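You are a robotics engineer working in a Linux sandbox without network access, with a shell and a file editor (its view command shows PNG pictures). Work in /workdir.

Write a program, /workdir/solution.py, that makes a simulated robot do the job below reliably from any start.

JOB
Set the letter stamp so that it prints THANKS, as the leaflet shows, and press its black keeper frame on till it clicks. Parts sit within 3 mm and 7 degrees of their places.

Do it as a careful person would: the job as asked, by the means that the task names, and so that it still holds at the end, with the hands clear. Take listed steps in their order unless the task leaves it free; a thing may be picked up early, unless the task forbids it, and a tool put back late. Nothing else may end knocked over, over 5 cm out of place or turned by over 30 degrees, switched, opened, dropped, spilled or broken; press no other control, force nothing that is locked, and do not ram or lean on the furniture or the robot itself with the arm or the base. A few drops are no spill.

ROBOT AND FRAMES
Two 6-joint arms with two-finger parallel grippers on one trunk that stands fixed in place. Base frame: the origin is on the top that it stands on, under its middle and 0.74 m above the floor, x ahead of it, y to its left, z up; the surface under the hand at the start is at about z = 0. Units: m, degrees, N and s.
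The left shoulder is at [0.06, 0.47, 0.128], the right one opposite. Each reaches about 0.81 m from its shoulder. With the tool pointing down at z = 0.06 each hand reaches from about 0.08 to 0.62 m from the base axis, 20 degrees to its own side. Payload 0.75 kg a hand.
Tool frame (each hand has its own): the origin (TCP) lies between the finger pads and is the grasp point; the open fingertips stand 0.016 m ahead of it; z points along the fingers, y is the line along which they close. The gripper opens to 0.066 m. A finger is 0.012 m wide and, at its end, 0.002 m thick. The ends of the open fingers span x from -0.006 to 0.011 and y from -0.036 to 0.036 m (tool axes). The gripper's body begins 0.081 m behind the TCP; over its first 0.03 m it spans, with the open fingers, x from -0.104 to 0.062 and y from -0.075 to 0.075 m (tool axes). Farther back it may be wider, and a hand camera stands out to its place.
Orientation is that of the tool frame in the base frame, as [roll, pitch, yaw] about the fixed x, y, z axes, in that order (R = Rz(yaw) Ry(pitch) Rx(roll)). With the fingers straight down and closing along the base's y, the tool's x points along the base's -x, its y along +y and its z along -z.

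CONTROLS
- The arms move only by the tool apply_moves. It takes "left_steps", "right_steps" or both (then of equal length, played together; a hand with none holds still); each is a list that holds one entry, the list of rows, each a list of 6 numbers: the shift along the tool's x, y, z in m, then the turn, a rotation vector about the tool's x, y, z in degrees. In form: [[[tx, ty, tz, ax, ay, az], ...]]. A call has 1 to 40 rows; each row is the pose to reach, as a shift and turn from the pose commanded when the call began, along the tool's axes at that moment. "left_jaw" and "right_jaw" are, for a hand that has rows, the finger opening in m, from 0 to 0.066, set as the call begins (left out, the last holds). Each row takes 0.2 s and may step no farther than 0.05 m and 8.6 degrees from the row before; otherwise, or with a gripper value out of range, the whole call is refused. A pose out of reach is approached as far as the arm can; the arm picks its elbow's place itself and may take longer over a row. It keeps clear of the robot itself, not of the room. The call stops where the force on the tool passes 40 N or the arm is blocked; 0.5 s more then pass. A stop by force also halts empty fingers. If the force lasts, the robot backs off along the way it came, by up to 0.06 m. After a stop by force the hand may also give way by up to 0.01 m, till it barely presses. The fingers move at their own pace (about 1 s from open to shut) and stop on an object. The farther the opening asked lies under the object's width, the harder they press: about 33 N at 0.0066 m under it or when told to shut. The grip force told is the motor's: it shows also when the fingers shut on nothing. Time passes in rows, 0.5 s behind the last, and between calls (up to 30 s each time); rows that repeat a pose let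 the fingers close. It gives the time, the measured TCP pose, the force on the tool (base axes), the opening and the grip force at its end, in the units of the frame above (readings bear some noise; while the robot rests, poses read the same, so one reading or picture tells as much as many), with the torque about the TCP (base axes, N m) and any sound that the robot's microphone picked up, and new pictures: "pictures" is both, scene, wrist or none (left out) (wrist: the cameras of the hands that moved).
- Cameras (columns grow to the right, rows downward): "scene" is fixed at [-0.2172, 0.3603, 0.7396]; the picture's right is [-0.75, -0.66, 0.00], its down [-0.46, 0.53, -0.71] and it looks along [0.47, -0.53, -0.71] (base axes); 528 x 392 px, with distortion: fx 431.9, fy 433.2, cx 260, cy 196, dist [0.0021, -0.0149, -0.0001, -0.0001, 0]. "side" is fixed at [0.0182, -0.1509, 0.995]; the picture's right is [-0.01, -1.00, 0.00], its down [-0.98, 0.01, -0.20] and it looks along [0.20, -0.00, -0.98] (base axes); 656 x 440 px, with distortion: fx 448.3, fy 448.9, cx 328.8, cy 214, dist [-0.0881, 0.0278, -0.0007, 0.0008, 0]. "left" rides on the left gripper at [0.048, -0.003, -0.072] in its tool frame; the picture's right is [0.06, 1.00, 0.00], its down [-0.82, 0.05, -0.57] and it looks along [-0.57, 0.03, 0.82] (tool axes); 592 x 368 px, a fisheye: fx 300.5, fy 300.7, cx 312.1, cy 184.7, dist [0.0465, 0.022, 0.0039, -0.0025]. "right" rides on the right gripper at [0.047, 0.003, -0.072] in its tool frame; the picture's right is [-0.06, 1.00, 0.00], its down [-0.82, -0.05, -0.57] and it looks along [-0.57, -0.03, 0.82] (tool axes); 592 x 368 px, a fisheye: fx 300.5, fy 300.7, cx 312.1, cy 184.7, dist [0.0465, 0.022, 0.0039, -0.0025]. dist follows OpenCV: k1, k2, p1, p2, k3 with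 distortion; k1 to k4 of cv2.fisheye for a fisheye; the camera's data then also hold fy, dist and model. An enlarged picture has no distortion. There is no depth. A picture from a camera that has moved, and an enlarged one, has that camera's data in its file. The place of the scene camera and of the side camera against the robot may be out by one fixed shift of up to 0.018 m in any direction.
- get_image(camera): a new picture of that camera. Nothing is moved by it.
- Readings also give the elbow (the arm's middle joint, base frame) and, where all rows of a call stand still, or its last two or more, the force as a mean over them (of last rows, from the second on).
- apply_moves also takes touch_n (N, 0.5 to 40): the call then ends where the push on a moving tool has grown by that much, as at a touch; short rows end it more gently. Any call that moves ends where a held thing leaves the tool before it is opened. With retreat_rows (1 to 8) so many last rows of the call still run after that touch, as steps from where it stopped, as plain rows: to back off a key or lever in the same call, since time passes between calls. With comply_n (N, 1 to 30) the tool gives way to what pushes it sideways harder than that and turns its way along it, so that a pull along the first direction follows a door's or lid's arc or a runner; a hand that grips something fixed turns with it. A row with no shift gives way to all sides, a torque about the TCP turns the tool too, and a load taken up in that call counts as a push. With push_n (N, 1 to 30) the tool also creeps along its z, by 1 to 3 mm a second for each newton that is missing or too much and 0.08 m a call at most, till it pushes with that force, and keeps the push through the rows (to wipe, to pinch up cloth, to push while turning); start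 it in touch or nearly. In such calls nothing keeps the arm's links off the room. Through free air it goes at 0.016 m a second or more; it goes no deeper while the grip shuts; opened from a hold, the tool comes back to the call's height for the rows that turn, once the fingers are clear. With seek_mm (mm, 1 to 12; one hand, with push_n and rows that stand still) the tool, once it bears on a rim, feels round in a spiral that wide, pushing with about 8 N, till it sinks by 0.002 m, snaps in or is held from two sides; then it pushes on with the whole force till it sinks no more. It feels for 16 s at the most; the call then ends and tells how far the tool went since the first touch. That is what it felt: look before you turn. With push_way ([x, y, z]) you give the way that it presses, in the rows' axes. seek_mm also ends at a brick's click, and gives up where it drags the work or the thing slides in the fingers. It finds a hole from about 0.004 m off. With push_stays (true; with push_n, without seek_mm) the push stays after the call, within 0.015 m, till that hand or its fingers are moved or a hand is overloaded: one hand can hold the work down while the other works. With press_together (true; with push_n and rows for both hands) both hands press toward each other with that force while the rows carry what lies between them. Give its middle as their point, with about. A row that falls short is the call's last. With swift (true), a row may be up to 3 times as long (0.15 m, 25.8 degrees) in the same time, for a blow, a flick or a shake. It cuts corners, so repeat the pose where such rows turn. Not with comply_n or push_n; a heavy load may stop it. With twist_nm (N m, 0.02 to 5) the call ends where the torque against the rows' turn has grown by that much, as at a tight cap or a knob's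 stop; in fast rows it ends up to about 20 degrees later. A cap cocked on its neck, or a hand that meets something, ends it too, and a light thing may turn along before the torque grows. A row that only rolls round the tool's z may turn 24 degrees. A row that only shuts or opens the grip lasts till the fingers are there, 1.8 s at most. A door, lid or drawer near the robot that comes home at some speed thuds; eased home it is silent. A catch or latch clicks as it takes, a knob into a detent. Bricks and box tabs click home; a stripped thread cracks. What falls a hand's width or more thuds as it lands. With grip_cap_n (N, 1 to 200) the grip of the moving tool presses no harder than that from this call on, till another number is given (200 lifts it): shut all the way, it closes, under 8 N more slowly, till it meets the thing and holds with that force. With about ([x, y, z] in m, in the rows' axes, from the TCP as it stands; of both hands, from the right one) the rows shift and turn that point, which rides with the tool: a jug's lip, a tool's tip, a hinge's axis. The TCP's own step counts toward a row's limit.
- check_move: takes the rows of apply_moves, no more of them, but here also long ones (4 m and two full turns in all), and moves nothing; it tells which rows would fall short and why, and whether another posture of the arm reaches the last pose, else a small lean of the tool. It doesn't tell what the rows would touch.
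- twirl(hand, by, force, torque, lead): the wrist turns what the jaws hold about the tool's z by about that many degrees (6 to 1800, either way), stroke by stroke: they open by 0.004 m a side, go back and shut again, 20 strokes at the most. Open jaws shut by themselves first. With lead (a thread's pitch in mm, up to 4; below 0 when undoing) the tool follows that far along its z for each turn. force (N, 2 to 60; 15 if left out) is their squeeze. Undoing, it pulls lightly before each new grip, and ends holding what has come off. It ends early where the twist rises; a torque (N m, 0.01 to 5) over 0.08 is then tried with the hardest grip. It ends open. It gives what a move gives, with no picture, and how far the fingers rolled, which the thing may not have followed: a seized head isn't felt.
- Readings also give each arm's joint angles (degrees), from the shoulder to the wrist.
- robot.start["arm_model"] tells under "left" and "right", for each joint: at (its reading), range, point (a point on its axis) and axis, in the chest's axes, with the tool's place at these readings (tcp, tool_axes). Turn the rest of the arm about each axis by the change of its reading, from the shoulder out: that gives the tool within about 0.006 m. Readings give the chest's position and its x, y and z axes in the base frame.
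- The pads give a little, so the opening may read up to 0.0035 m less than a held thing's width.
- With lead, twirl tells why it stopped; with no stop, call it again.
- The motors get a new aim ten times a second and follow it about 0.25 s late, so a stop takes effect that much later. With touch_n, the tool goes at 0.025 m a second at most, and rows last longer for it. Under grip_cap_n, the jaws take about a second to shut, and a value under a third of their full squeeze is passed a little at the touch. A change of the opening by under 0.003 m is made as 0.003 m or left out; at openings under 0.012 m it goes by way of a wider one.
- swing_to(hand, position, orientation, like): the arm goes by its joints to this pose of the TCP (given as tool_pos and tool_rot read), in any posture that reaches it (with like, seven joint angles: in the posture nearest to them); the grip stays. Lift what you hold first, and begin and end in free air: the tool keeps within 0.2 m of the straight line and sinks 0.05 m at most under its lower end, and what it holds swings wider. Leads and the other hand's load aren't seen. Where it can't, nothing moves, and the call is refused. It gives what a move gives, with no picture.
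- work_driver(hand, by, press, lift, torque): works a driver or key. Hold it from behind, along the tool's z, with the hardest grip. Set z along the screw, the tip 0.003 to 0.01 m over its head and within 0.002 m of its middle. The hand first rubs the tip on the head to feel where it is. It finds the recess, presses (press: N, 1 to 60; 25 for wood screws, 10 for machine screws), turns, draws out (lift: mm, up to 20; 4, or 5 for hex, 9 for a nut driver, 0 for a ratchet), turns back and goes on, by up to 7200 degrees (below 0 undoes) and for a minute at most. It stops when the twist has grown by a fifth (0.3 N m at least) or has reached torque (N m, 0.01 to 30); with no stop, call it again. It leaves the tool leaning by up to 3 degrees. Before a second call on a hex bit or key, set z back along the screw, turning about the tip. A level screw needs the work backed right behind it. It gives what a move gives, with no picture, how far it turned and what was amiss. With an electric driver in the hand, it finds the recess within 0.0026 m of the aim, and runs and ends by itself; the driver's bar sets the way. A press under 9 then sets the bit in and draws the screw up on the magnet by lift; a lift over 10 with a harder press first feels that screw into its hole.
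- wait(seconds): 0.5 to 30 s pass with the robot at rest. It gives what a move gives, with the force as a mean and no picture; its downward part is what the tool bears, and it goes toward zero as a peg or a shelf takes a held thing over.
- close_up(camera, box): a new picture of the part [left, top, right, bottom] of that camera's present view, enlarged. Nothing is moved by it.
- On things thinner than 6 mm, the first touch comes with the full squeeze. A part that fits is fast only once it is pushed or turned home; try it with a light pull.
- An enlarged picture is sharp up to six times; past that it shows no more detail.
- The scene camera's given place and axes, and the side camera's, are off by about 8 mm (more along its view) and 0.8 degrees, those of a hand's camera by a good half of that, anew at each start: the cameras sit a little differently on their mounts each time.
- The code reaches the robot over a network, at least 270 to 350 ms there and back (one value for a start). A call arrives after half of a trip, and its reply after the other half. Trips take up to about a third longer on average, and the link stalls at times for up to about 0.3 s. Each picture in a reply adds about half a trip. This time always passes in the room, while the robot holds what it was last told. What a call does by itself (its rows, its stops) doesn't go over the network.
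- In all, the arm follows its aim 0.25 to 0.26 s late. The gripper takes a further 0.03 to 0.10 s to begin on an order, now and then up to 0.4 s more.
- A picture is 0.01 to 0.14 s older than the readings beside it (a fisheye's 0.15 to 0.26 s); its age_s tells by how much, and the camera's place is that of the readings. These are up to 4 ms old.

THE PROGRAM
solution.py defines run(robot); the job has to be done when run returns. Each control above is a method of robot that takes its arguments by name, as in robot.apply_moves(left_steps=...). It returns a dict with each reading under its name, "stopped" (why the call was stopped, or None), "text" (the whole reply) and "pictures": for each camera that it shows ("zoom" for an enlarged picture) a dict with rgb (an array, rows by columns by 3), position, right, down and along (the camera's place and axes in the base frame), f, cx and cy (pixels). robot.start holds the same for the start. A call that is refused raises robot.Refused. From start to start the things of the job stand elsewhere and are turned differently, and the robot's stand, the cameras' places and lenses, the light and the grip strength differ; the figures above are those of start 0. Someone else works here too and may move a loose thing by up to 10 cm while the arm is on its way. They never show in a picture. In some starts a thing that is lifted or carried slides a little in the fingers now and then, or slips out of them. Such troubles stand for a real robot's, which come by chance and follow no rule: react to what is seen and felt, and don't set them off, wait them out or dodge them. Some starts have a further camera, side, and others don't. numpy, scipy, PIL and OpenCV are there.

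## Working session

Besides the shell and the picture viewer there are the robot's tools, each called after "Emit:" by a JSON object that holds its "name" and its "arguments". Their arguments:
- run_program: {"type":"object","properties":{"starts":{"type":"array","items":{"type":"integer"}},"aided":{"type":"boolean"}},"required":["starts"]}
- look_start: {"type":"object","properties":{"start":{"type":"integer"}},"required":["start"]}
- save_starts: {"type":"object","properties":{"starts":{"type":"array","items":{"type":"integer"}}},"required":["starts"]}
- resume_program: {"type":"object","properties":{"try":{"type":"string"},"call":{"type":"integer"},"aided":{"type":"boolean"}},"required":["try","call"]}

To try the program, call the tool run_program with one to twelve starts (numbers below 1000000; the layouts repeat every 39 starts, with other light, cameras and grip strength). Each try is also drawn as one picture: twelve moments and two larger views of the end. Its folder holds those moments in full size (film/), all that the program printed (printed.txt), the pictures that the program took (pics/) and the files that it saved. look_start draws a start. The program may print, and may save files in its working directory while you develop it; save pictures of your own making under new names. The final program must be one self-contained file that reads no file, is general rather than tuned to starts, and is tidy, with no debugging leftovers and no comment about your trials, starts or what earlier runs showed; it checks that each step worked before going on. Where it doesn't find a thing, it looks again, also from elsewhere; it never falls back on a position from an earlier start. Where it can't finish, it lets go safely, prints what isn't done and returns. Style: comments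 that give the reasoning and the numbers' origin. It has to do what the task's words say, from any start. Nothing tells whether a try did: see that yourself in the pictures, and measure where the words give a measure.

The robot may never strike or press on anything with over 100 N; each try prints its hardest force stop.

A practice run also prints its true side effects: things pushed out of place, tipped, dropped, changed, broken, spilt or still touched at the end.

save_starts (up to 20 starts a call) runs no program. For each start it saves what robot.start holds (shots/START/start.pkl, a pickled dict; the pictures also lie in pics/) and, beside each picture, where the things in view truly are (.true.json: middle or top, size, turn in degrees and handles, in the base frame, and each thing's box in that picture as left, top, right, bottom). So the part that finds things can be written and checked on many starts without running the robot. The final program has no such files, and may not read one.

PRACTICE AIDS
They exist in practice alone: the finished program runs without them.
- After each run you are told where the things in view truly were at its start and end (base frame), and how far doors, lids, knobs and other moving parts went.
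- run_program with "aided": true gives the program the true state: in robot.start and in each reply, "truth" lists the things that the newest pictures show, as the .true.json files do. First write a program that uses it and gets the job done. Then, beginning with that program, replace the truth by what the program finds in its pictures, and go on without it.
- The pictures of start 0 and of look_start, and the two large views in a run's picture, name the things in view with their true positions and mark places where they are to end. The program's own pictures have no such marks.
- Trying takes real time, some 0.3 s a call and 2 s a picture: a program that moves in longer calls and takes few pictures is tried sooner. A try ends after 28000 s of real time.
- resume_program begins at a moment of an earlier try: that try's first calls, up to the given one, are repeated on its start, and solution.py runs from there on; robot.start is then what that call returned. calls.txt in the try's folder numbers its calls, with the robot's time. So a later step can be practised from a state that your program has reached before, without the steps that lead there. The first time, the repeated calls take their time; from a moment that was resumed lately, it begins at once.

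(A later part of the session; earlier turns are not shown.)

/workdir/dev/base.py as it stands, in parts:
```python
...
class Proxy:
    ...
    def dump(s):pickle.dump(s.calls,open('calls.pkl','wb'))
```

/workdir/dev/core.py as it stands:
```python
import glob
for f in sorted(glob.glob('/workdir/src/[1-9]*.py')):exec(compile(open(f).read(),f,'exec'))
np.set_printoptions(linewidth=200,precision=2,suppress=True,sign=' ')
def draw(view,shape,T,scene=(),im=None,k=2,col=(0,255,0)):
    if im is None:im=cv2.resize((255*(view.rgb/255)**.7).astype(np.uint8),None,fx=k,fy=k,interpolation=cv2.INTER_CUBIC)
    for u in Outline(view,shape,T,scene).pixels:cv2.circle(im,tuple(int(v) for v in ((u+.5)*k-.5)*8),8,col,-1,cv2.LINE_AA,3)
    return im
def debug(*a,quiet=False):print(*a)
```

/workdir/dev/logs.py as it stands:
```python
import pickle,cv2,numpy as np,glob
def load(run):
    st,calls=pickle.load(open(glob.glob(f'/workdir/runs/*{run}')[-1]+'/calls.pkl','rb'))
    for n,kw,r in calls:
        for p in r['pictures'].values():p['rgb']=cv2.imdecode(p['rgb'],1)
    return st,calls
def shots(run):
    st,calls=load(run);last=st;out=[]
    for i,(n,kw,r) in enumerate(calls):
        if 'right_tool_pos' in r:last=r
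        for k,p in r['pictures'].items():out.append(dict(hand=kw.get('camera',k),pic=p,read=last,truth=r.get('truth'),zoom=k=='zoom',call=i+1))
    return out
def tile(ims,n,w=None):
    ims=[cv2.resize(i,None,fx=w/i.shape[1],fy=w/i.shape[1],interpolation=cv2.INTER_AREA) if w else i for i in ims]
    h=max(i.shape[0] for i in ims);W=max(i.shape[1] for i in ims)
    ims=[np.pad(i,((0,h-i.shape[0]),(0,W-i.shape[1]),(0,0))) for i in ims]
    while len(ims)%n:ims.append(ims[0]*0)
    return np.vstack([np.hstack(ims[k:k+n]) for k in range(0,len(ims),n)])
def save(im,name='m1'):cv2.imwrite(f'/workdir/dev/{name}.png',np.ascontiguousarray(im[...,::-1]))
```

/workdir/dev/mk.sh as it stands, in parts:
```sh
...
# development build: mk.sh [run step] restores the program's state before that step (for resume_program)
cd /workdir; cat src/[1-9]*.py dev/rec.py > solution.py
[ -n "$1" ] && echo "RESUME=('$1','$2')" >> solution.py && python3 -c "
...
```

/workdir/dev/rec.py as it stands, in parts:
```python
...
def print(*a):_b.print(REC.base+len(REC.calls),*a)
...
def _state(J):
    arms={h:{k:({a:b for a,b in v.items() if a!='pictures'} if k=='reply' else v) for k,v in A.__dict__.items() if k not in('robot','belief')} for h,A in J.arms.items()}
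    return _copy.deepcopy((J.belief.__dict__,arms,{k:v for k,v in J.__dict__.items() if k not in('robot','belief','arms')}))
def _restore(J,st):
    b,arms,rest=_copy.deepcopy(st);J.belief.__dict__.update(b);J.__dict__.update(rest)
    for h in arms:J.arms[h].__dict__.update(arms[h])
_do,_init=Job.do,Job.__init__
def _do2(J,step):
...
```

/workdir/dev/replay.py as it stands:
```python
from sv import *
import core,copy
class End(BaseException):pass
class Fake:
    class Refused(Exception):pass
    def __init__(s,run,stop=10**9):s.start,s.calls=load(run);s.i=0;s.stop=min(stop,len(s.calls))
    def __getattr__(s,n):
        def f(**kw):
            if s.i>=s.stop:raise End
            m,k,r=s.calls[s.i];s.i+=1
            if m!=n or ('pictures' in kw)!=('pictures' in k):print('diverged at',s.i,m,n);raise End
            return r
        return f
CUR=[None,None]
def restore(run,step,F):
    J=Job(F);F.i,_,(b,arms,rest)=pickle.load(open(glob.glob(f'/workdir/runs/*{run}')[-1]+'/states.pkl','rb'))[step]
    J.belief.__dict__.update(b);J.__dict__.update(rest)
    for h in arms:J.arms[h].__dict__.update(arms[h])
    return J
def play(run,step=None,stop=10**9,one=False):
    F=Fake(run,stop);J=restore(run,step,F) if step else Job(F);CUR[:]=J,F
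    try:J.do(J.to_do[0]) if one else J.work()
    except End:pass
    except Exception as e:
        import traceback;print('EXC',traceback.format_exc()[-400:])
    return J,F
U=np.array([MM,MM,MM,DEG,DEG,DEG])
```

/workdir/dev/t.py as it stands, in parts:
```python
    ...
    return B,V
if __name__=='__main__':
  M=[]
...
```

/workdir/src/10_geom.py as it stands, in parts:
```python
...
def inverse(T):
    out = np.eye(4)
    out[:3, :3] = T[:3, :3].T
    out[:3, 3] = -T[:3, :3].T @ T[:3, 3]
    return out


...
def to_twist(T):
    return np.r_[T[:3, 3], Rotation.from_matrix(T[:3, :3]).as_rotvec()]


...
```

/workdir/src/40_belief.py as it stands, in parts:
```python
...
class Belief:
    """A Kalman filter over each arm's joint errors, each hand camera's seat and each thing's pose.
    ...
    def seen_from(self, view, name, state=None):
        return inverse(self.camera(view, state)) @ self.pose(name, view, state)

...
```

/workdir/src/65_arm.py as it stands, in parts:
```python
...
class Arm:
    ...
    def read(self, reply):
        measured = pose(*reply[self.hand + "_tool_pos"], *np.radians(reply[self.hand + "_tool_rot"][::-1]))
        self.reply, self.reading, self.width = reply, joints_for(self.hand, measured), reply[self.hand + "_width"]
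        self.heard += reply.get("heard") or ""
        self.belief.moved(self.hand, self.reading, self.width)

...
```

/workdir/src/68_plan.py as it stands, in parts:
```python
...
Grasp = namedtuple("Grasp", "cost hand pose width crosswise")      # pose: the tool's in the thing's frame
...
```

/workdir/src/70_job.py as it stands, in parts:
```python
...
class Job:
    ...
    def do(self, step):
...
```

Emit:
{"name": "run_program", "arguments": {"starts": [39,41,43,47,51,56]}}

```text
start 39: the program crashed; ended at 1181 s after 443 calls; force stops 0; side effects: stamp frame is still touched; picture: runs/016_start39/film.png
truly, at the start (base frame, m): maple stamp mount middle [0.157, -0.146, 0.016], turned -6.0 degrees; red letter block middle [0.17, 0.239, 0.015], turned 51.0 degrees; orange letter block middle [0.335, -0.375, 0.015], turned 160.0 degrees; yellow letter block middle [0.291, 0.178, 0.015], turned 157.0 degrees; green letter block middle [0.253, 0.031, 0.015], turned -166.0 degrees; blue letter block middle [0.316, -0.274, 0.015], turned 2.0 degrees; purple letter block middle [0.42, -0.167, 0.015], turned 114.0 degrees; black keeper frame middle [0.36, -0.06, 0.015], turned -90.0 degrees; treats chalkboard middle [0.375, 0.37, 0.072], turned -90.0 degrees; terrazzo sign foot middle [0.28, 0.54, 0.016], turned -90.0 degrees; leaflet middle [0.594, 0.63, 0.133], turned -90.0 degrees; white ball finial middle [0.245, 0.38, 0.011], turned -90.0 degrees; grooved post middle [0.317, 0.725, 0.08], turned 0.0 degrees; white ball finial middle [0.245, 0.322, 0.011], turned -90.0 degrees; grooved post middle [0.253, 0.725, 0.08], turned 0.0 degrees; teal letter block middle [0.303, -0.2, 0.015], turned -90.0 degrees
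truly, at the end (base frame, m): maple stamp mount middle [0.158, -0.146, 0.016], turned -6.0 degrees; red letter block middle [0.103, -0.14, 0.031], turned 173.0 degrees; orange letter block middle [0.125, -0.142, 0.031], turned 173.0 degrees; yellow letter block middle [0.147, -0.145, 0.031], turned 174.0 degrees; green letter block middle [0.169, -0.148, 0.031], turned -6.0 degrees; blue letter block middle [0.19, -0.15, 0.031], turned 173.0 degrees; purple letter block middle [0.212, -0.152, 0.031], turned -7.0 degrees; black keeper frame middle [0.328, -0.394, 0.245], turned -92.0 degrees; treats chalkboard middle [0.375, 0.37, 0.072], turned -90.0 degrees; white ball finial middle [0.245, 0.38, 0.011], turned -90.0 degrees; white ball finial middle [0.245, 0.322, 0.011], turned -90.0 degrees; terrazzo sign foot middle [0.28, 0.54, 0.016], turned -90.0 degrees; teal letter block middle [0.303, -0.2, 0.015], turned -90.0 degrees; pink letter block middle [0.303, 0.14, 0.015], turned -90.0 degrees; grooved post middle [0.317, 0.725, 0.08], turned 0.0 degrees; grooved post middle [0.253, 0.725, 0.08], turned 0.0 degrees
27 T left 3.1 [ 0.15 -0.05]
90 A left 3.3 [ 0.15 -0.05]
217 keeper: mount is not where it was
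235 keeper: mount is not where it was
256 keeper: mount is not where it was
272 keeper: mount is not where it was
289 keeper: mount is not where it was
307 keeper: mount is not where it was
323 keeper: mount is not where it was
337 keeper: mount is not where it was
355 keeper: mount is not where it was
377 keeper: mount is not where it was
397 keeper: mount is not where it was
419 keeper: mount is not where it was
441 keeper: mount is not where it was
441 Stopped, as keeper went wrong too often. Not done: keeper, click.
Traceback (most recent call last):
  File "solution.py", line 1526, in run
    _pickle.dump(({k:v for k,v in REC.start.items() if k!='pictures'},REC.calls),open('calls.pkl','wb'));_pickle.dump(REC.states,open('states.pkl','wb'))
                                                                                                         ~~~~~~~~~~~~^^^^^^^^^^^^^^^^^^^^^^^^^^^^^^^^^^^^
_pickle.PicklingError: Can't pickle <class '<run_path>.Grasp'>: import of module '<run_path>' failed

start 41: the program crashed; ended at 615 s after 252 calls; force stops 0; side effects: none; picture: runs/016_start41/film.png
truly, at the start (base frame, m): maple stamp mount middle [0.102, -0.283, 0.016], turned 136.0 degrees; red letter block middle [0.234, -0.015, 0.015], turned -26.0 degrees; orange letter block middle [0.301, -0.244, 0.015], turned 178.0 degrees; yellow letter block middle [0.357, 0.128, 0.015], turned 6.0 degrees; green letter block middle [0.278, -0.116, 0.015], turned -88.0 degrees; blue letter block middle [0.213, -0.087, 0.015], turned 114.0 degrees; purple letter block middle [0.122, -0.153, 0.015], turned 96.0 degrees; black keeper frame middle [0.36, -0.06, 0.015], turned -90.0 degrees; treats chalkboard middle [0.375, 0.37, 0.072], turned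 -90.0 degrees; terrazzo sign foot middle [0.28, 0.54, 0.016], turned -90.0 degrees; teal letter block middle [0.303, -0.2, 0.015], turned -90.0 degrees; leaflet middle [0.594, 0.63, 0.133], turned -90.0 degrees; white ball finial middle [0.245, 0.38, 0.011], turned -90.0 degrees; grooved post middle [0.317, 0.725, 0.08], turned 0.0 degrees; white ball finial middle [0.245, 0.322, 0.011], turned -90.0 degrees; grooved post middle [0.253, 0.725, 0.08], turned 0.0 degrees
truly, at the end (base frame, m): maple stamp mount middle [0.104, -0.281, 0.016], turned 136.0 degrees; red letter block middle [0.143, -0.319, 0.031], turned -44.0 degrees; orange letter block middle [0.128, -0.304, 0.031], turned -44.0 degrees; yellow letter block middle [0.112, -0.289, 0.031], turned -44.0 degrees; green letter block middle [0.096, -0.274, 0.031], turned -44.0 degrees; blue letter block middle [0.08, -0.258, 0.031], turned -44.0 degrees; purple letter block middle [0.064, -0.242, 0.031], turned -44.0 degrees; black keeper frame middle [0.104, -0.281, 0.028], turned 136.0 degrees; treats chalkboard middle [0.375, 0.37, 0.072], turned -90.0 degrees; white ball finial middle [0.245, 0.38, 0.011], turned -90.0 degrees; white ball finial middle [0.245, 0.322, 0.011], turned -90.0 degrees; terrazzo sign foot middle [0.28, 0.54, 0.016], turned -90.0 degrees; teal letter block middle [0.303, -0.2, 0.015], turned -90.0 degrees; pink letter block middle [0.303, 0.14, 0.015], turned -90.0 degrees; grooved post middle [0.317, 0.725, 0.08], turned 0.0 degrees; grooved post middle [0.253, 0.725, 0.08], turned 0.0 degrees
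27 T right 4.2 
47 H right 3.3 
66 A left 5.9 [ 0.15 -0.05]
73 A: the fingers closed to 0 mm on A
73 A left 5.9 [ 0.15 -0.05]
75 A: A is not where it was
77 moved A [0.439 0.146]
77 A left 5.9 [ 0.15 -0.05]
90 A right 2.9 
185 nudged [-0.3  1.   3.4  0.1  0.1  0.1]
191 keeper right 3.2 
210 hold 0.65 8
210 slide [ 0.   0.  -3.5  0.1 -0.6  0. ]
210 keeper: keeper has slid in the fingers
220 keeper: mount is not where it was
247 # apply_moves {'heard': 'snap'}
248 pressed right -44 35 [0.8, -2.0, 30.6] snap
250 The stamp is set and its keeper has clicked.
Traceback (most recent call last):
  File "solution.py", line 1526, in run
    _pickle.dump(({k:v for k,v in REC.start.items() if k!='pictures'},REC.calls),open('calls.pkl','wb'));_pickle.dump(REC.states,open('states.pkl','wb'))
                                                                                                         ~~~~~~~~~~~~^^^^^^^^^^^^^^^^^^^^^^^^^^^^^^^^^^^^
_pickle.PicklingError: Can't pickle <class '<run_path>.Grasp'>: import of module '<run_path>' failed

start 43: the program crashed; ended at 485 s after 204 calls; force stops 0; side effects: none; picture: runs/016_start43/film.png
truly, at the start (base frame, m): maple stamp mount middle [0.174, -0.173, 0.016], turned -89.0 degrees; red letter block middle [0.158, 0.207, 0.015], turned 64.0 degrees; orange letter block middle [0.428, -0.233, 0.015], turned -34.0 degrees; yellow letter block middle [0.414, 0.093, 0.015], turned -171.0 degrees; green letter block middle [0.427, 0.013, 0.015], turned -90.0 degrees; blue letter block middle [0.169, 0.033, 0.015], turned 51.0 degrees; purple letter block middle [0.095, 0.077, 0.015], turned -116.0 degrees; black keeper frame middle [0.36, -0.06, 0.015], turned -90.0 degrees; pink letter block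 middle [0.303, 0.14, 0.015], turned -90.0 degrees; teal letter block middle [0.303, -0.2, 0.015], turned -90.0 degrees; leaflet middle [0.598, -0.138, 0.133], turned -89.0 degrees; treats chalkboard middle [0.375, 0.37, 0.072], turned -90.0 degrees; white ball finial middle [0.245, 0.322, 0.011], turned -90.0 degrees; white ball finial middle [0.245, 0.38, 0.011], turned -90.0 degrees
truly, at the end (base frame, m): maple stamp mount middle [0.176, -0.174, 0.016], turned -89.0 degrees; red letter block middle [0.175, -0.119, 0.031], turned 91.0 degrees; orange letter block middle [0.175, -0.141, 0.031], turned -89.0 degrees; yellow letter block middle [0.176, -0.163, 0.031], turned 91.0 degrees; green letter block middle [0.176, -0.185, 0.031], turned -89.0 degrees; blue letter block middle [0.177, -0.207, 0.031], turned 91.0 degrees; purple letter block middle [0.177, -0.229, 0.031], turned -89.0 degrees; black keeper frame middle [0.176, -0.174, 0.028], turned -89.0 degrees; treats chalkboard middle [0.375, 0.37, 0.072], turned -90.0 degrees; white ball finial middle [0.245, 0.38, 0.011], turned -90.0 degrees; white ball finial middle [0.245, 0.322, 0.011], turned -90.0 degrees; terrazzo sign foot middle [0.28, 0.54, 0.016], turned -90.0 degrees; teal letter block middle [0.303, -0.2, 0.015], turned -90.0 degrees; pink letter block middle [0.303, 0.14, 0.015], turned -90.0 degrees; grooved post middle [0.317, 0.725, 0.08], turned 0.0 degrees; grooved post middle [0.253, 0.725, 0.08], turned 0.0 degrees
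70 A left 3.3 [ 0.15 -0.05]
109 N right 2.0 
143 hold 0.80 1
149 S right 2.2 
199 # apply_moves {'heard': 'snap'}
200 pressed right 0 25 [0.4, 0.8, 26.6] snap
202 The stamp is set and its keeper has clicked.
Traceback (most recent call last):
  File "solution.py", line 1526, in run
    _pickle.dump(({k:v for k,v in REC.start.items() if k!='pictures'},REC.calls),open('calls.pkl','wb'));_pickle.dump(REC.states,open('states.pkl','wb'))
                                                                                                         ~~~~~~~~~~~~^^^^^^^^^^^^^^^^^^^^^^^^^^^^^^^^^^^^
_pickle.PicklingError: Can't pickle <class '<run_path>.Grasp'>: import of module '<run_path>' failed

start 47: the program crashed; ended at 702 s after 302 calls; force stops 0; side effects: none; picture: runs/016_start47/film.png
truly, at the start (base frame, m): maple stamp mount middle [0.382, -0.309, 0.016], turned -112.0 degrees; red letter block middle [0.333, 0.126, 0.015], turned -74.0 degrees; orange letter block middle [0.27, -0.076, 0.015], turned -1.0 degrees; yellow letter block middle [0.202, -0.048, 0.015], turned -17.0 degrees; green letter block middle [0.204, -0.205, 0.015], turned -168.0 degrees; blue letter block middle [0.189, -0.14, 0.015], turned -26.0 degrees; purple letter block middle [0.414, -0.035, 0.015], turned 62.0 degrees; black keeper frame middle [0.355, -0.111, 0.015], turned -89.0 degrees; treats chalkboard middle [0.375, 0.32, 0.072], turned -90.0 degrees; terrazzo sign foot middle [0.28, 0.49, 0.016], turned -90.0 degrees; grooved post middle [0.317, 0.675, 0.08], turned 0.0 degrees; leaflet middle [0.594, 0.58, 0.133], turned -90.0 degrees; grooved post middle [0.253, 0.675, 0.08], turned 0.0 degrees; white ball finial middle [0.245, 0.33, 0.011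], turned -90.0 degrees; white ball finial middle [0.245, 0.272, 0.011], turned -90.0 degrees; teal letter block middle [0.303, -0.25, 0.015], turned -90.0 degrees
truly, at the end (base frame, m): maple stamp mount middle [0.382, -0.309, 0.016], turned -111.0 degrees; red letter block middle [0.402, -0.258, 0.031], turned 68.0 degrees; orange letter block middle [0.395, -0.278, 0.031], turned -111.0 degrees; yellow letter block middle [0.387, -0.299, 0.031], turned 69.0 degrees; green letter block middle [0.378, -0.319, 0.031], turned -112.0 degrees; blue letter block middle [0.37, -0.34, 0.031], turned 68.0 degrees; purple letter block middle [0.362, -0.36, 0.031], turned -111.0 degrees; black keeper frame middle [0.382, -0.309, 0.028], turned -111.0 degrees; treats chalkboard middle [0.375, 0.32, 0.072], turned -90.0 degrees; white ball finial middle [0.245, 0.33, 0.011], turned -90.0 degrees; terrazzo sign foot middle [0.28, 0.49, 0.016], turned -90.0 degrees; white ball finial middle [0.245, 0.272, 0.011], turned -90.0 degrees; teal letter block middle [0.303, -0.25, 0.015], turned -90.0 degrees; grooved post middle [0.317, 0.675, 0.08], turned 0.0 degrees; grooved post middle [0.253, 0.675, 0.08], turned 0.0 degrees; pink letter block middle [0.303, 0.09, 0.015], turned -90.0 degrees
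27 T left 3.0 [ 0.15 -0.05]
184 keeper: mount is not where it was
190 hold 0.82 18
199 keeper: mount is not where it was
210 hold 0.69 39
210 slide [ 0.1  0.  -3.8  0.1 -0.3 -0. ]
210 keeper: keeper has slid in the fingers
218 keeper: mount is not where it was
231 keeper: mount is not where it was
232 # apply_moves {'heard': 'thud', 'stopped in row 12 (right hand)': 'the held thing left the tool; the commanded pose is now the measured one'}
233 keeper: stopped in row 12 (right hand): the held thing left the tool; the commanded pose is now the measured one
251 keeper: mount is not where it was
270 nudged [ 0.4 -0.8 17.7 -0.2 -0.1 -0.2]
272 keeper: keeper did not go in
297 # apply_moves {'heard': 'snap'}
298 pressed right 0 25 [2.3, 1.0, 26.9] thudsnap
300 The stamp is set and its keeper has clicked.
Traceback (most recent call last):
  File "solution.py", line 1526, in run
    _pickle.dump(({k:v for k,v in REC.start.items() if k!='pictures'},REC.calls),open('calls.pkl','wb'));_pickle.dump(REC.states,open('states.pkl','wb'))
                                                                                                         ~~~~~~~~~~~~^^^^^^^^^^^^^^^^^^^^^^^^^^^^^^^^^^^^
_pickle.PicklingError: Can't pickle <class '<run_path>.Grasp'>: import of module '<run_path>' failed

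start 51: the program crashed; ended at 1063 s after 400 calls; force stops 0; side effects: none; picture: runs/016_start51/film.png
truly, at the start (base frame, m): maple stamp mount middle [0.205, 0.187, 0.016], turned -162.0 degrees; red letter block middle [0.153, -0.213, 0.015], turned 32.0 degrees; orange letter block middle [0.197, -0.207, 0.015], turned 23.0 degrees; yellow letter block middle [0.063, -0.14, 0.015], turned -150.0 degrees; green letter block middle [0.236, -0.16, 0.015], turned -7.0 degrees; blue letter block middle [0.375, -0.156, 0.015], turned -159.0 degrees; purple letter block middle [0.172, -0.155, 0.015], turned 129.0 degrees; black keeper frame middle [0.31, -0.11, 0.015], turned -90.0 degrees; pink letter block middle [0.253, 0.09, 0.015], turned -90.0 degrees; teal letter block middle [0.253, -0.25, 0.015], turned -90.0 degrees; treats chalkboard middle [0.325, 0.32, 0.072], turned -90.0 degrees; leaflet middle [0.543, -0.016, 0.133], turned -83.0 degrees; white ball finial middle [0.195, 0.272, 0.011], turned -90.0 degrees; white ball finial middle [0.195, 0.33, 0.011], turned -90.0 degrees; terrazzo sign foot middle [0.23, 0.49, 0.016], turned -90.0 degrees
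truly, at the end (base frame, m): maple stamp mount middle [0.206, 0.189, 0.016], turned -162.0 degrees; red letter block middle [0.154, 0.172, 0.031], turned -162.0 degrees; orange letter block middle [0.175, 0.178, 0.031], turned -162.0 degrees; yellow letter block middle [0.196, 0.185, 0.031], turned -162.0 degrees; green letter block middle [0.216, 0.192, 0.031], turned -163.0 degrees; blue letter block middle [0.237, 0.199, 0.031], turned -162.0 degrees; purple letter block middle [0.258, 0.205, 0.031], turned -162.0 degrees; black keeper frame middle [0.206, 0.189, 0.028], turned 18.0 degrees; treats chalkboard middle [0.325, 0.32, 0.072], turned -90.0 degrees; terrazzo sign foot middle [0.23, 0.49, 0.016], turned -90.0 degrees; white ball finial middle [0.195, 0.33, 0.011], turned -90.0 degrees; teal letter block middle [0.253, -0.25, 0.015], turned -90.0 degrees; white ball finial middle [0.195, 0.272, 0.011], turned -90.0 degrees; grooved post middle [0.267, 0.675, 0.08], turned 0.0 degrees; grooved post middle [0.203, 0.675, 0.08], turned 0.0 degrees; leaflet middle [0.544, 0.58, 0.133], turned -90.0 degrees
27 T right 3.0 [ 0.15 -0.05]
63 H right 3.0 [ 0.15 -0.05]
101 A right 3.0 [ 0.15 -0.05]
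141 N right 4.0 [ 0.15 -0.05]
178 K right 4.0 [ 0.15 -0.05]
196 K: K is not where it was
199 moved K [ 0.214 -0.044]
222 S left 3.9 
241 keeper left 3.9 
258 hold 0.79 0
258 keeper: mount is not where it was
261 keeper left 2.5 
268 keeper: mount is not where it was
271 keeper left 2.5 
278 keeper: mount is not where it was
281 keeper left 2.5 
288 keeper: mount is not where it was
291 keeper left 2.5 
300 hold 0.77 0
303 hold 0.79 0
303 keeper: mount is not where it was
306 keeper left 2.5 
315 hold 0.78 0
315 keeper: mount is not where it was
318 keeper left 2.5 
325 keeper: mount is not where it was
328 keeper left 2.5 
335 keeper: mount is not where it was
338 keeper left 2.5 
347 keeper: mount is not where it was
350 keeper left 2.5 
358 hold 0.72 0
358 slide [-0.   0.   0.1  0.9 -0.  -0. ]
358 keeper: mount is not where it was
361 keeper left 2.5 
368 keeper: mount is not where it was
371 keeper left 2.5 
395 # apply_moves {'heard': 'snap'}
396 pressed left 0 25 [1.2, -4.0, 23.8] snap
398 The stamp is set and its keeper has clicked.
Traceback (most recent call last):
  File "solution.py", line 1526, in run
    _pickle.dump(({k:v for k,v in REC.start.items() if k!='pictures'},REC.calls),open('calls.pkl','wb'));_pickle.dump(REC.states,open('states.pkl','wb'))
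                                                                                                         ~~~~~~~~~~~~^^^^^^^^^^^^^^^^^^^^^^^^^^^^^^^^^^^^
_pickle.PicklingError: Can't pickle <class '<run_path>.Grasp'>: import of module '<run_path>' failed

start 56: the program crashed; ended at 650 s after 272 calls; force stops 0; side effects: none; picture: runs/016_start56/film.png
truly, at the start (base frame, m): maple stamp mount middle [0.138, 0.215, 0.016], turned 163.0 degrees; red letter block middle [0.424, -0.128, 0.015], turned 176.0 degrees; orange letter block middle [0.418, -0.254, 0.015], turned -127.0 degrees; yellow letter block middle [0.082, 0.097, 0.015], turned -4.0 degrees; green letter block middle [0.223, -0.168, 0.015], turned -180.0 degrees; blue letter block middle [0.421, -0.185, 0.015], turned -5.0 degrees; purple letter block middle [0.44, -0.034, 0.015], turned 51.0 degrees; black keeper frame middle [0.36, -0.06, 0.015], turned -90.0 degrees; teal letter block middle [0.303, -0.2, 0.015], turned -90.0 degrees; pink letter block middle [0.303, 0.14, 0.015], turned -90.0 degrees; treats chalkboard middle [0.375, 0.37, 0.072], turned -90.0 degrees; white ball finial middle [0.245, 0.322, 0.011], turned -90.0 degrees; leaflet middle [0.578, -0.013, 0.133], turned -90.0 degrees; white ball finial middle [0.245, 0.38, 0.011], turned -90.0 degrees; terrazzo sign foot middle [0.28, 0.54, 0.016], turned -90.0 degrees
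truly, at the end (base frame, m): maple stamp mount middle [0.138, 0.215, 0.016], turned 163.0 degrees; red letter block middle [0.19, 0.198, 0.031], turned -17.0 degrees; orange letter block middle [0.169, 0.205, 0.031], turned -18.0 degrees; yellow letter block middle [0.148, 0.211, 0.031], turned -17.0 degrees; green letter block middle [0.127, 0.218, 0.031], turned 163.0 degrees; blue letter block middle [0.106, 0.225, 0.031], turned -17.0 degrees; purple letter block middle [0.441, -0.035, 0.015], turned 53.0 degrees; black keeper frame middle [0.36, -0.06, 0.015], turned -90.0 degrees; leaflet middle [0.578, -0.013, 0.133], turned -90.0 degrees; pink letter block middle [0.303, 0.14, 0.015], turned -90.0 degrees; teal letter block middle [0.303, -0.2, 0.015], turned -90.0 degrees; white ball finial middle [0.245, 0.322, 0.011], turned -90.0 degrees; treats chalkboard middle [0.375, 0.37, 0.072], turned -90.0 degrees; white ball finial middle [0.245, 0.38, 0.011], turned -90.0 degrees
58 T right 3.0 [ 0.15 -0.05]
94 H right 3.0 [ 0.15 -0.05]
155 N right 4.2 [ 0.15 -0.05]
191 K right 4.3 [ 0.15 -0.05]
226 S left 5.7 [0.15 0.  ]
228 S: S is not where it was
254 S left 6.4 [0.15 0.  ]
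258 S: row 1 steps farther than a row can; nothing moved
258 S left 6.2 [0.15 0.  ]
258 S: row 1 steps farther than a row can; nothing moved
258 S left 6.2 [0.15 0.  ]
258 S: row 1 steps farther than a row can; nothing moved
258 S left 6.2 [0.15 0.  ]
258 S: row 1 steps farther than a row can; nothing moved
258 S left 6.2 [0.15 0.  ]
258 S: row 1 steps farther than a row can; nothing moved
258 S left 6.2 [0.15 0.  ]
258 S: row 1 steps farther than a row can; nothing moved
258 S left 6.2 [0.15 0.  ]
258 S: row 1 steps farther than a row can; nothing moved
258 S left 6.2 [0.15 0.  ]
258 S: row 1 steps farther than a row can; nothing moved
258 S left 6.2 [0.15 0.  ]
258 S: row 1 steps farther than a row can; nothing moved
258 S left 6.2 [0.15 0.  ]
258 S: row 1 steps farther than a row can; nothing moved
258 S left 6.2 [0.15 0.  ]
258 S: row 1 steps farther than a row can; nothing moved
258 S left 6.2 [0.15 0.  ]
258 S: row 1 steps farther than a row can; nothing moved
258 Stopped, as S went wrong too often. Not done: S, keeper, click.
Traceback (most recent call last):
  File "solution.py", line 1526, in run
    _pickle.dump(({k:v for k,v in REC.start.items() if k!='pictures'},REC.calls),open('calls.pkl','wb'));_pickle.dump(REC.states,open('states.pkl','wb'))
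                                                                                                         ~~~~~~~~~~~~^^^^^^^^^^^^^^^^^^^^^^^^^^^^^^^^^^^^
_pickle.PicklingError: Can't pickle <class '<run_path>.Grasp'>: import of module '<run_path>' failed
```

```bash
cd /workdir && python3 - <<'E'
p='dev/rec.py';s=open(p).read()
s=s.replace("if k=='reply' else v)","if k=='reply' else tuple(v) if k=='grasp' and v else v)")
s=s.replace("    for h in arms:J.arms[h].__dict__.update(arms[h])\n","    for h in arms:J.arms[h].__dict__.update(arms[h]);J.arms[h].grasp=J.arms[h].grasp and Grasp(*J.arms[h].grasp)\n")
open(p,'w').write(s)
p='dev/replay.py';s=open(p).read()
s=s.replace("    for h in arms:J.arms[h].__dict__.update(arms[h])\n","    for h in arms:J.arms[h].__dict__.update(arms[h]);J.arms[h].grasp=J.arms[h].grasp and Grasp(*J.arms[h].grasp)\n")
s+='''
def state_of(J):
    arms={h:{k:({a:b for a,b in v.items() if a!='pictures'} if k=='reply' else tuple(v) if k=='grasp' and v else v) for k,v in A.__dict__.items() if k not in('robot','belief')} for h,A in J.arms.items()}
    return copy.deepcopy((J.belief.__dict__,arms,{k:v for k,v in J.__dict__.items() if k not in('robot','belief','arms')}))
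def restate(run):
    S={};do=Job.do
    def do2(J,step):S.setdefault(step,(CUR[1].i,CUR[1].i,state_of(J)));do(J,step)
    Job.do=do2;play(run);Job.do=do
    pickle.dump(S,open(glob.glob(f'/workdir/runs/*{run}')[-1]+'/states.pkl','wb'));return {k:v[0] for k,v in S.items()}
'''
open(p,'w').write(s)
E
cd dev; cat > /tmp/rs.py <<'E'
import sys;sys.path.insert(0,'/workdir/dev')
from replay import *
import core
core.debug=lambda *a,**k:None
for r in sys.argv[1:]:print('RES',r,restate(r))
E
export OMP_NUM_THREADS=1 OPENBLAS_NUM_THREADS=1
(python3 /tmp/rs.py 016_start39 016_start41 016_start43 & python3 /tmp/rs.py 016_start47 016_start51 016_start56; wait) | grep -E "RES|diverged|EXC"
```

```text
RES 016_start47 {'survey': 0, 'T': 27, 'H': 62, 'A': 83, 'N': 102, 'K': 124, 'S': 145, 'keeper': 168, 'click': 287}
RES 016_start51 {'survey': 0, 'T': 27, 'H': 63, 'A': 101, 'N': 141, 'K': 178, 'S': 222, 'keeper': 241, 'click': 386}
RES 016_start56 {'survey': 0, 'T': 58, 'H': 94, 'A': 132, 'N': 155, 'K': 191, 'S': 226}
EXC ng handling of the above exception, another exception occurred:
RES 016_start39 {'survey': 0, 'T': 27, 'H': 68, 'A': 90, 'N': 128, 'K': 151, 'S': 179, 'keeper': 201}
RES 016_start41 {'survey': 0, 'T': 27, 'H': 47, 'A': 66, 'N': 113, 'K': 135, 'S': 160, 'keeper': 191, 'click': 236}
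RES 016_start43 {'survey': 0, 'T': 27, 'H': 49, 'A': 70, 'N': 109, 'K': 128, 'S': 149, 'keeper': 169, 'click': 189}
```

```bash
cd /workdir/dev && cat > fits.py <<'E'
"""fits.py run step stop name [first]: draw the fits of a thing"""
from replay import *
import core,sys
def fits(run,step,stop,names,first=0,quiet=True):
    out=[];f0=Belief.fit
    if quiet:core.debug=lambda *a,**k:None
    def fit(B,view,name,guess=None):
        f=f0(B,view,name,guess)
        if name in names and CUR[1].i>=first:out.append((CUR[1].i,name,view,f,B.seen_from(view,name),B.shape(name,view),B.scene(view,name),copy.deepcopy(B)))
        return f
    Belief.fit=fit;play(run,step,stop);Belief.fit=f0
    return out
def show(o,k=1.5):
    i,name,view,f,E,shape,scene,B=o
    im=draw(view,shape,E,scene,k=k,col=(255,0,0))
    if f:draw(view,shape,f.pose,scene,im,k=k)
    t='%d %s '%(i,name)+('share %.2f n %d sur %.0f'%(f.share,f.count,f.surprise) if f else 'None')
    return cv2.putText(im,t,(4,18),0,.6,(255,255,0),2)
if __name__=='__main__':
    a=sys.argv;O=fits(a[1],a[2] if a[2]!='-' else None,int(a[3]),a[4].split(','),int(a[5]) if a[5:] else 0)
    for o in O:print(o[0],o[1],o[3] and '%.2f %d %.0f'%(o[3].share,o[3].count,o[3].surprise),o[3] and (to_twist(inverse(o[4])@o[3].pose)/U).round(1))
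    save(tile([show(o) for o in O[:4]],2,760))
E
python3 fits.py 016_start39 keeper 218 mount
```

```text
keeper: mount is not where it was
211 mount 0.81 91 5 [-2.7 -2.5  2.5 -0.8  0.3 -0.1]
217 mount 0.47 47 1 [ 0.3 -0.3 -0.4 -0.  -0.1 -0.1]
```

View /workdir/dev/m1.png

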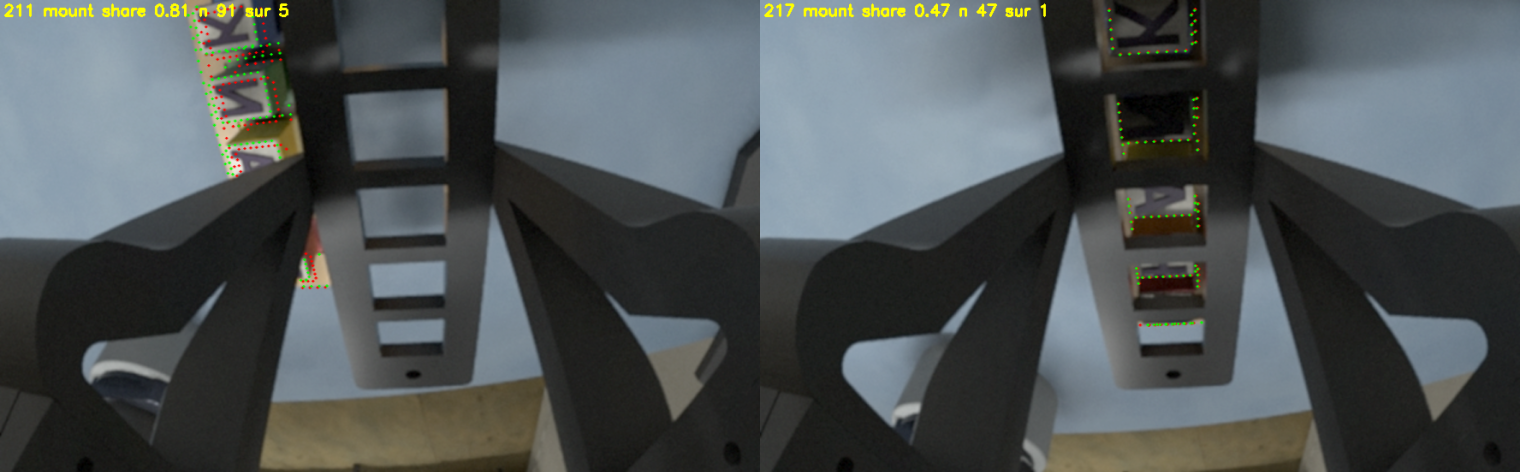

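```bash
cd /workdir/dev && cat > /tmp/a.py <<'E'
import sys;sys.path.insert(0,'/workdir/dev')
from fits import *
A=[]
for run,stop in (('016_start47',232),('016_start51',304),('016_start41',235)):
    O=fits(run,'keeper',stop,['mount','keeper'])
    print(run,' | '.join('%d %s %s'%(o[0],o[1][0],o[3] and '%.2f %d %.0f'%(o[3].share,o[3].count,o[3].surprise)) for o in O))
    A.append(O)
pickle.dump([[show(o) for o in O] for O in A],open('/tmp/ims.pkl','wb'))
bad=[[o for o in O if o[1]=='mount' and (not o[3] or o[3].share<.6 or o[3].surprise>40) and o[2].held and o[2].joints is not None and o[2].width>.03 and o[2].width<.05] for O in A]
save(tile([show(o) for o in bad[0][:1]+bad[1][:2]+bad[2][:1]],2,700))
E
python3 /tmp/a.py | grep -v "^keeper:"
```

```text
016_start47 171 k 0.90 120 2 | 179 k 0.92 120 0 | 179 k 0.92 120 0 | 179 m 0.98 112 3 | 184 k 0.93 122 0 | 184 k 0.93 122 0 | 184 m 0.60 55 4 | 187 m 0.83 312 1 | 190 k 0.82 108 18 | 190 k 0.82 108 18 | 190 m 0.96 107 4 | 196 k 0.94 123 4 | 196 k 0.94 123 4 | 196 m 0.66 46 3 | 199 k 0.82 108 0 | 199 k 0.82 108 0 | 199 m 0.38 41 10 | 202 m 0.83 311 1 | 205 k 0.89 117 0 | 205 k 0.89 117 0 | 205 m 0.98 113 2 | 210 k 0.69 91 39 | 210 k 0.69 91 39 | 210 k 0.83 115 1 | 214 k 0.90 124 0 | 214 k 0.90 124 0 | 214 m 0.98 118 0 | 218 k 0.90 124 0 | 218 k 0.90 124 0 | 218 m 0.48 54 3 | 221 m 0.82 306 1 | 224 k 0.90 124 0 | 224 k 0.90 124 0 | 224 m 0.87 122 1 | 228 k 0.89 123 0 | 228 k 0.89 123 0 | 228 m 0.60 56 3 | 231 k 0.87 120 0 | 231 k 0.87 120 0 | 231 m 0.54 63 17
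016_start51 244 k 0.82 149 1 | 253 k 0.88 128 0 | 253 k 0.88 128 0 | 253 m 0.92 151 1 | 258 k 0.79 116 0 | 258 k 0.79 116 0 | 258 m 0.52 86 6 | 261 m 0.77 255 2 | 264 k 0.90 130 0 | 264 k 0.90 130 0 | 264 m 0.92 149 1 | 268 k 0.87 126 0 | 268 k 0.87 126 0 | 268 m 0.54 74 1 | 271 m 0.75 248 3 | 274 k 0.87 126 0 | 274 k 0.87 126 0 | 274 m 0.89 135 1 | 278 k 0.82 119 0 | 278 k 0.82 119 0 | 278 m 0.51 78 2 | 281 m 0.77 258 1 | 284 k 0.90 131 0 | 284 k 0.90 131 0 | 284 m 0.91 148 1 | 288 k 0.80 117 0 | 288 k 0.80 117 0 | 288 m 0.50 79 5 | 291 m 0.77 251 4 | 294 k 0.87 127 0 | 294 k 0.87 127 0 | 294 m 0.91 148 1 | 300 k 0.77 111 0 | 300 k 0.77 111 0 | 300 m 0.63 64 2 | 303 k 0.79 114 0 | 303 k 0.79 114 0 | 303 m 0.56 78 1
016_start41 194 k 0.87 150 0 | 204 k 0.98 143 0 | 204 k 0.98 143 0 | 204 m 0.83 141 3 | 210 k 0.65 95 8 | 210 k 0.65 95 8 | 210 k 0.93 138 1 | 214 k 0.99 146 0 | 214 k 0.99 146 0 | 214 m 0.85 140 1 | 220 k 0.90 133 0 | 220 k 0.90 133 0 | 220 m 0.53 59 1 | 223 m 0.84 297 1 | 226 k 0.98 145 0 | 226 k 0.98 145 0 | 226 m 0.81 134 2 | 230 k 0.92 136 0 | 230 k 0.92 136 0 | 230 m 0.60 72 4 | 235 m 0.80 123 1
```

View /workdir/dev/m1.png

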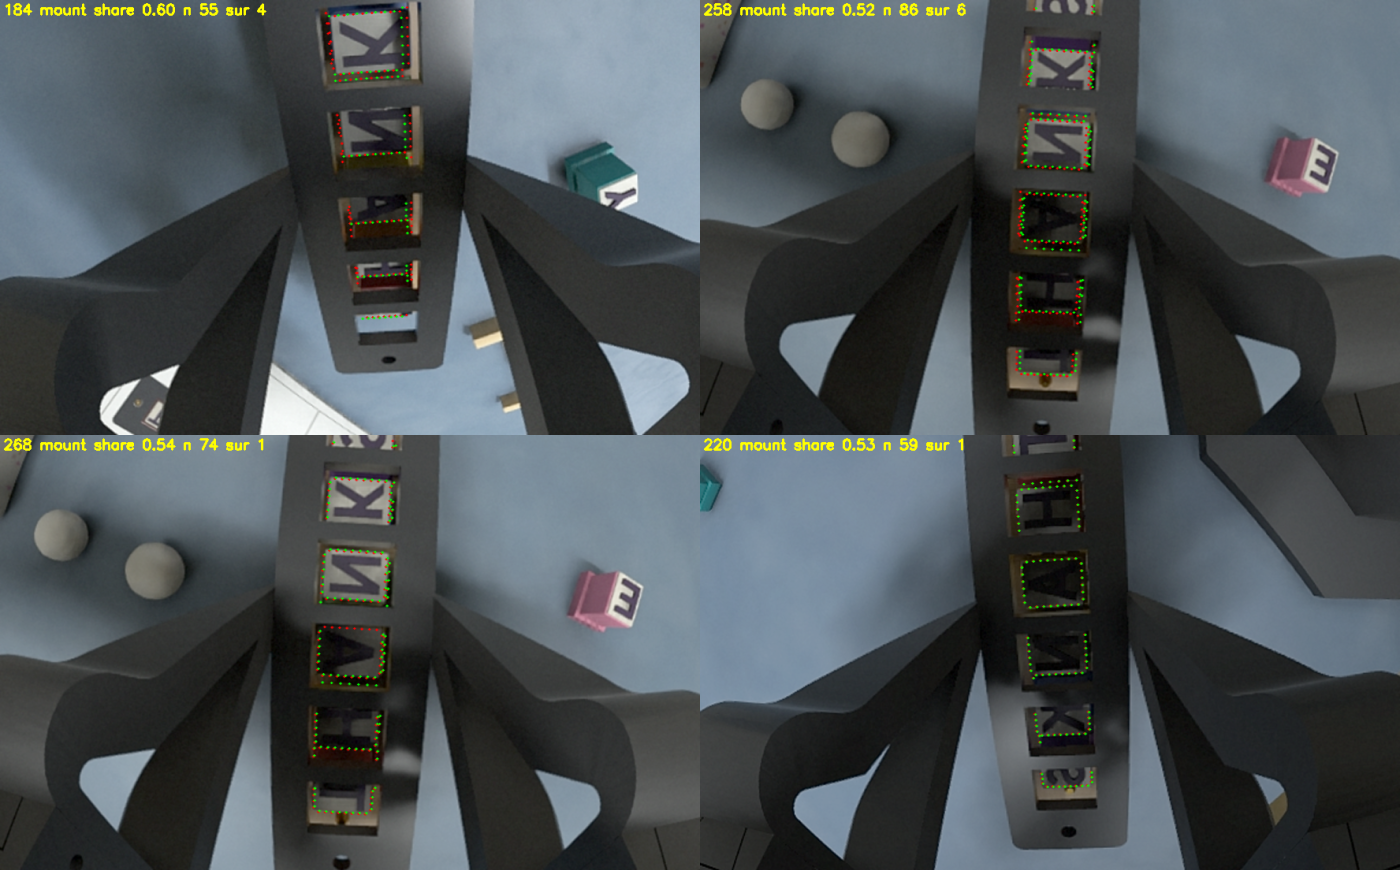

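```bash
cd /workdir && for r in 016_start41 016_start47; do grep -E "hold" runs/$r/log.txt | awk '{printf "%s:%s/%s ",$1,$3,$4}'; echo; done; for r in 016_start*; do :; done; grep -hE "miss|entered|down|after" runs/016_start41/log.txt | tr '\n' ';' | tr -s ' ' | cut -c1-2500; echo; grep -E "press" runs/016_start41/log.txt
```

```text
36:0.96/0 41:0.82/9 56:0.98/0 60:1.00/0 86:1.00/1 101:0.96/0 107:1.00/1 123:1.00/0 129:1.00/0 148:1.00/1 154:0.91/0 172:0.98/1 178:1.00/0 183:1.00/0 204:0.98/0 210:0.65/8 214:0.99/0 220:0.90/0 226:0.98/0 230:0.92/0 
37:1.00/0 51:1.00/0 56:1.00/0 71:1.00/0 77:1.00/0 92:0.95/0 96:1.00/0 113:1.00/0 118:0.97/1 135:0.98/1 139:0.98/0 157:1.00/1 162:1.00/1 179:0.92/0 184:0.93/0 190:0.82/18 196:0.94/4 199:0.82/0 205:0.89/0 210:0.69/39 214:0.90/0 218:0.90/0 224:0.90/0 228:0.89/0 231:0.87/0 251:0.88/4 259:0.89/0 265:0.91/0 268:0.90/0 276:0.88/0 281:0.92/0 
41 miss 0.1;42 entered [ 0.5 0.9 5.7 0.3 0.2 -0.1];43 down [0.4 1.1 1.6 0.4 0.3 0.1];47 after True [ 0. 0. -0.4 -0.5 0.3 -0.1];60 miss 0.2;61 entered [ 0.2 -0.1 5.4 -0. -0.1 -0.1];62 down [ 0.2 -0.2 -0.2 -0.2 -0.2 0. ];66 after True [-0.2 0.1 -0.1 -0.4 -0.1 -0.1];107 miss 1.1;108 entered [-0.3 -0.7 3.8 -1.5 -0. -0.2];109 down [-0.3 -0.2 1.7 -1.2 -0.2 -0.1];113 after True [-0.3 0. 1.5 0.4 0.1 -0.2];129 miss 0.4;130 entered [ 0.2 -0.2 5. 0.2 -0.1 -0.2];131 down [ 0.1 -0.3 0.5 -0. -0.1 -0.3];135 after True [ 0. 0.1 -0.2 -0.4 -0.3 0. ];154 miss 0.6;155 entered [-0.2 0.6 5.3 0.2 -0.2 0. ];156 down [-0.3 0.7 0.3 0.1 -0.2 -0.1];160 after True [-0.1 -0.3 -0.2 0.7 0.2 -0. ];178 miss 1.8;183 miss 0.3;184 entered [ 0.3 0.4 6.6 0. -0. 0.3];187 down [0.5 0.2 0.5 0. 0.1 0.2];191 after True [ 0.2 0. 0.3 0.1 0. -0.2];230 miss 0.6;231 entered [-0.4 -0.2 15.8 -0.1 0.2 -0.1];232 down [-0.2 -0.5 3.7 -0.1 0.2 -0.3];236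 after True [ 0.2 -0.3 1. 1.4 0.1 -0.2];

242 press 5 [-0.4, 5.1, 13.3] -5.7
243 press 10 [-2.0, 2.3, 14.8] -5.8
244 press 15 [0.3, 3.3, 16.2] -5.8
245 press 20 [-0.9, -1.0, 21.9] -5.9
246 press 25 [-0.6, 2.5, 25.2] -6.0
247 press 30 [0.5, -3.0, 30.0] -6.0
248 pressed right -44 35 [0.8, -2.0, 30.6] snap
```

```bash
cd /workdir/dev && cat > pics.py <<'E'
"""pics.py run first last [n]: the plain pictures between two calls"""
from logs import *
import sys
a=sys.argv;S=[s for s in shots(a[1]) if int(a[2])<=s['call']<=int(a[3]) and (not s['zoom'] or a[5:])]
n=int(a[4]) if a[4:] else 3
save(tile([cv2.putText((255*(s['pic']['rgb']/255)**.75).astype(np.uint8),'%d %s'%(s['call'],s['hand']),(4,22),0,.8,(255,255,0),2) for s in S[:n*n]],n,1380//n))
E
python3 pics.py 016_start47 231 262
```

```text
(no output)
```

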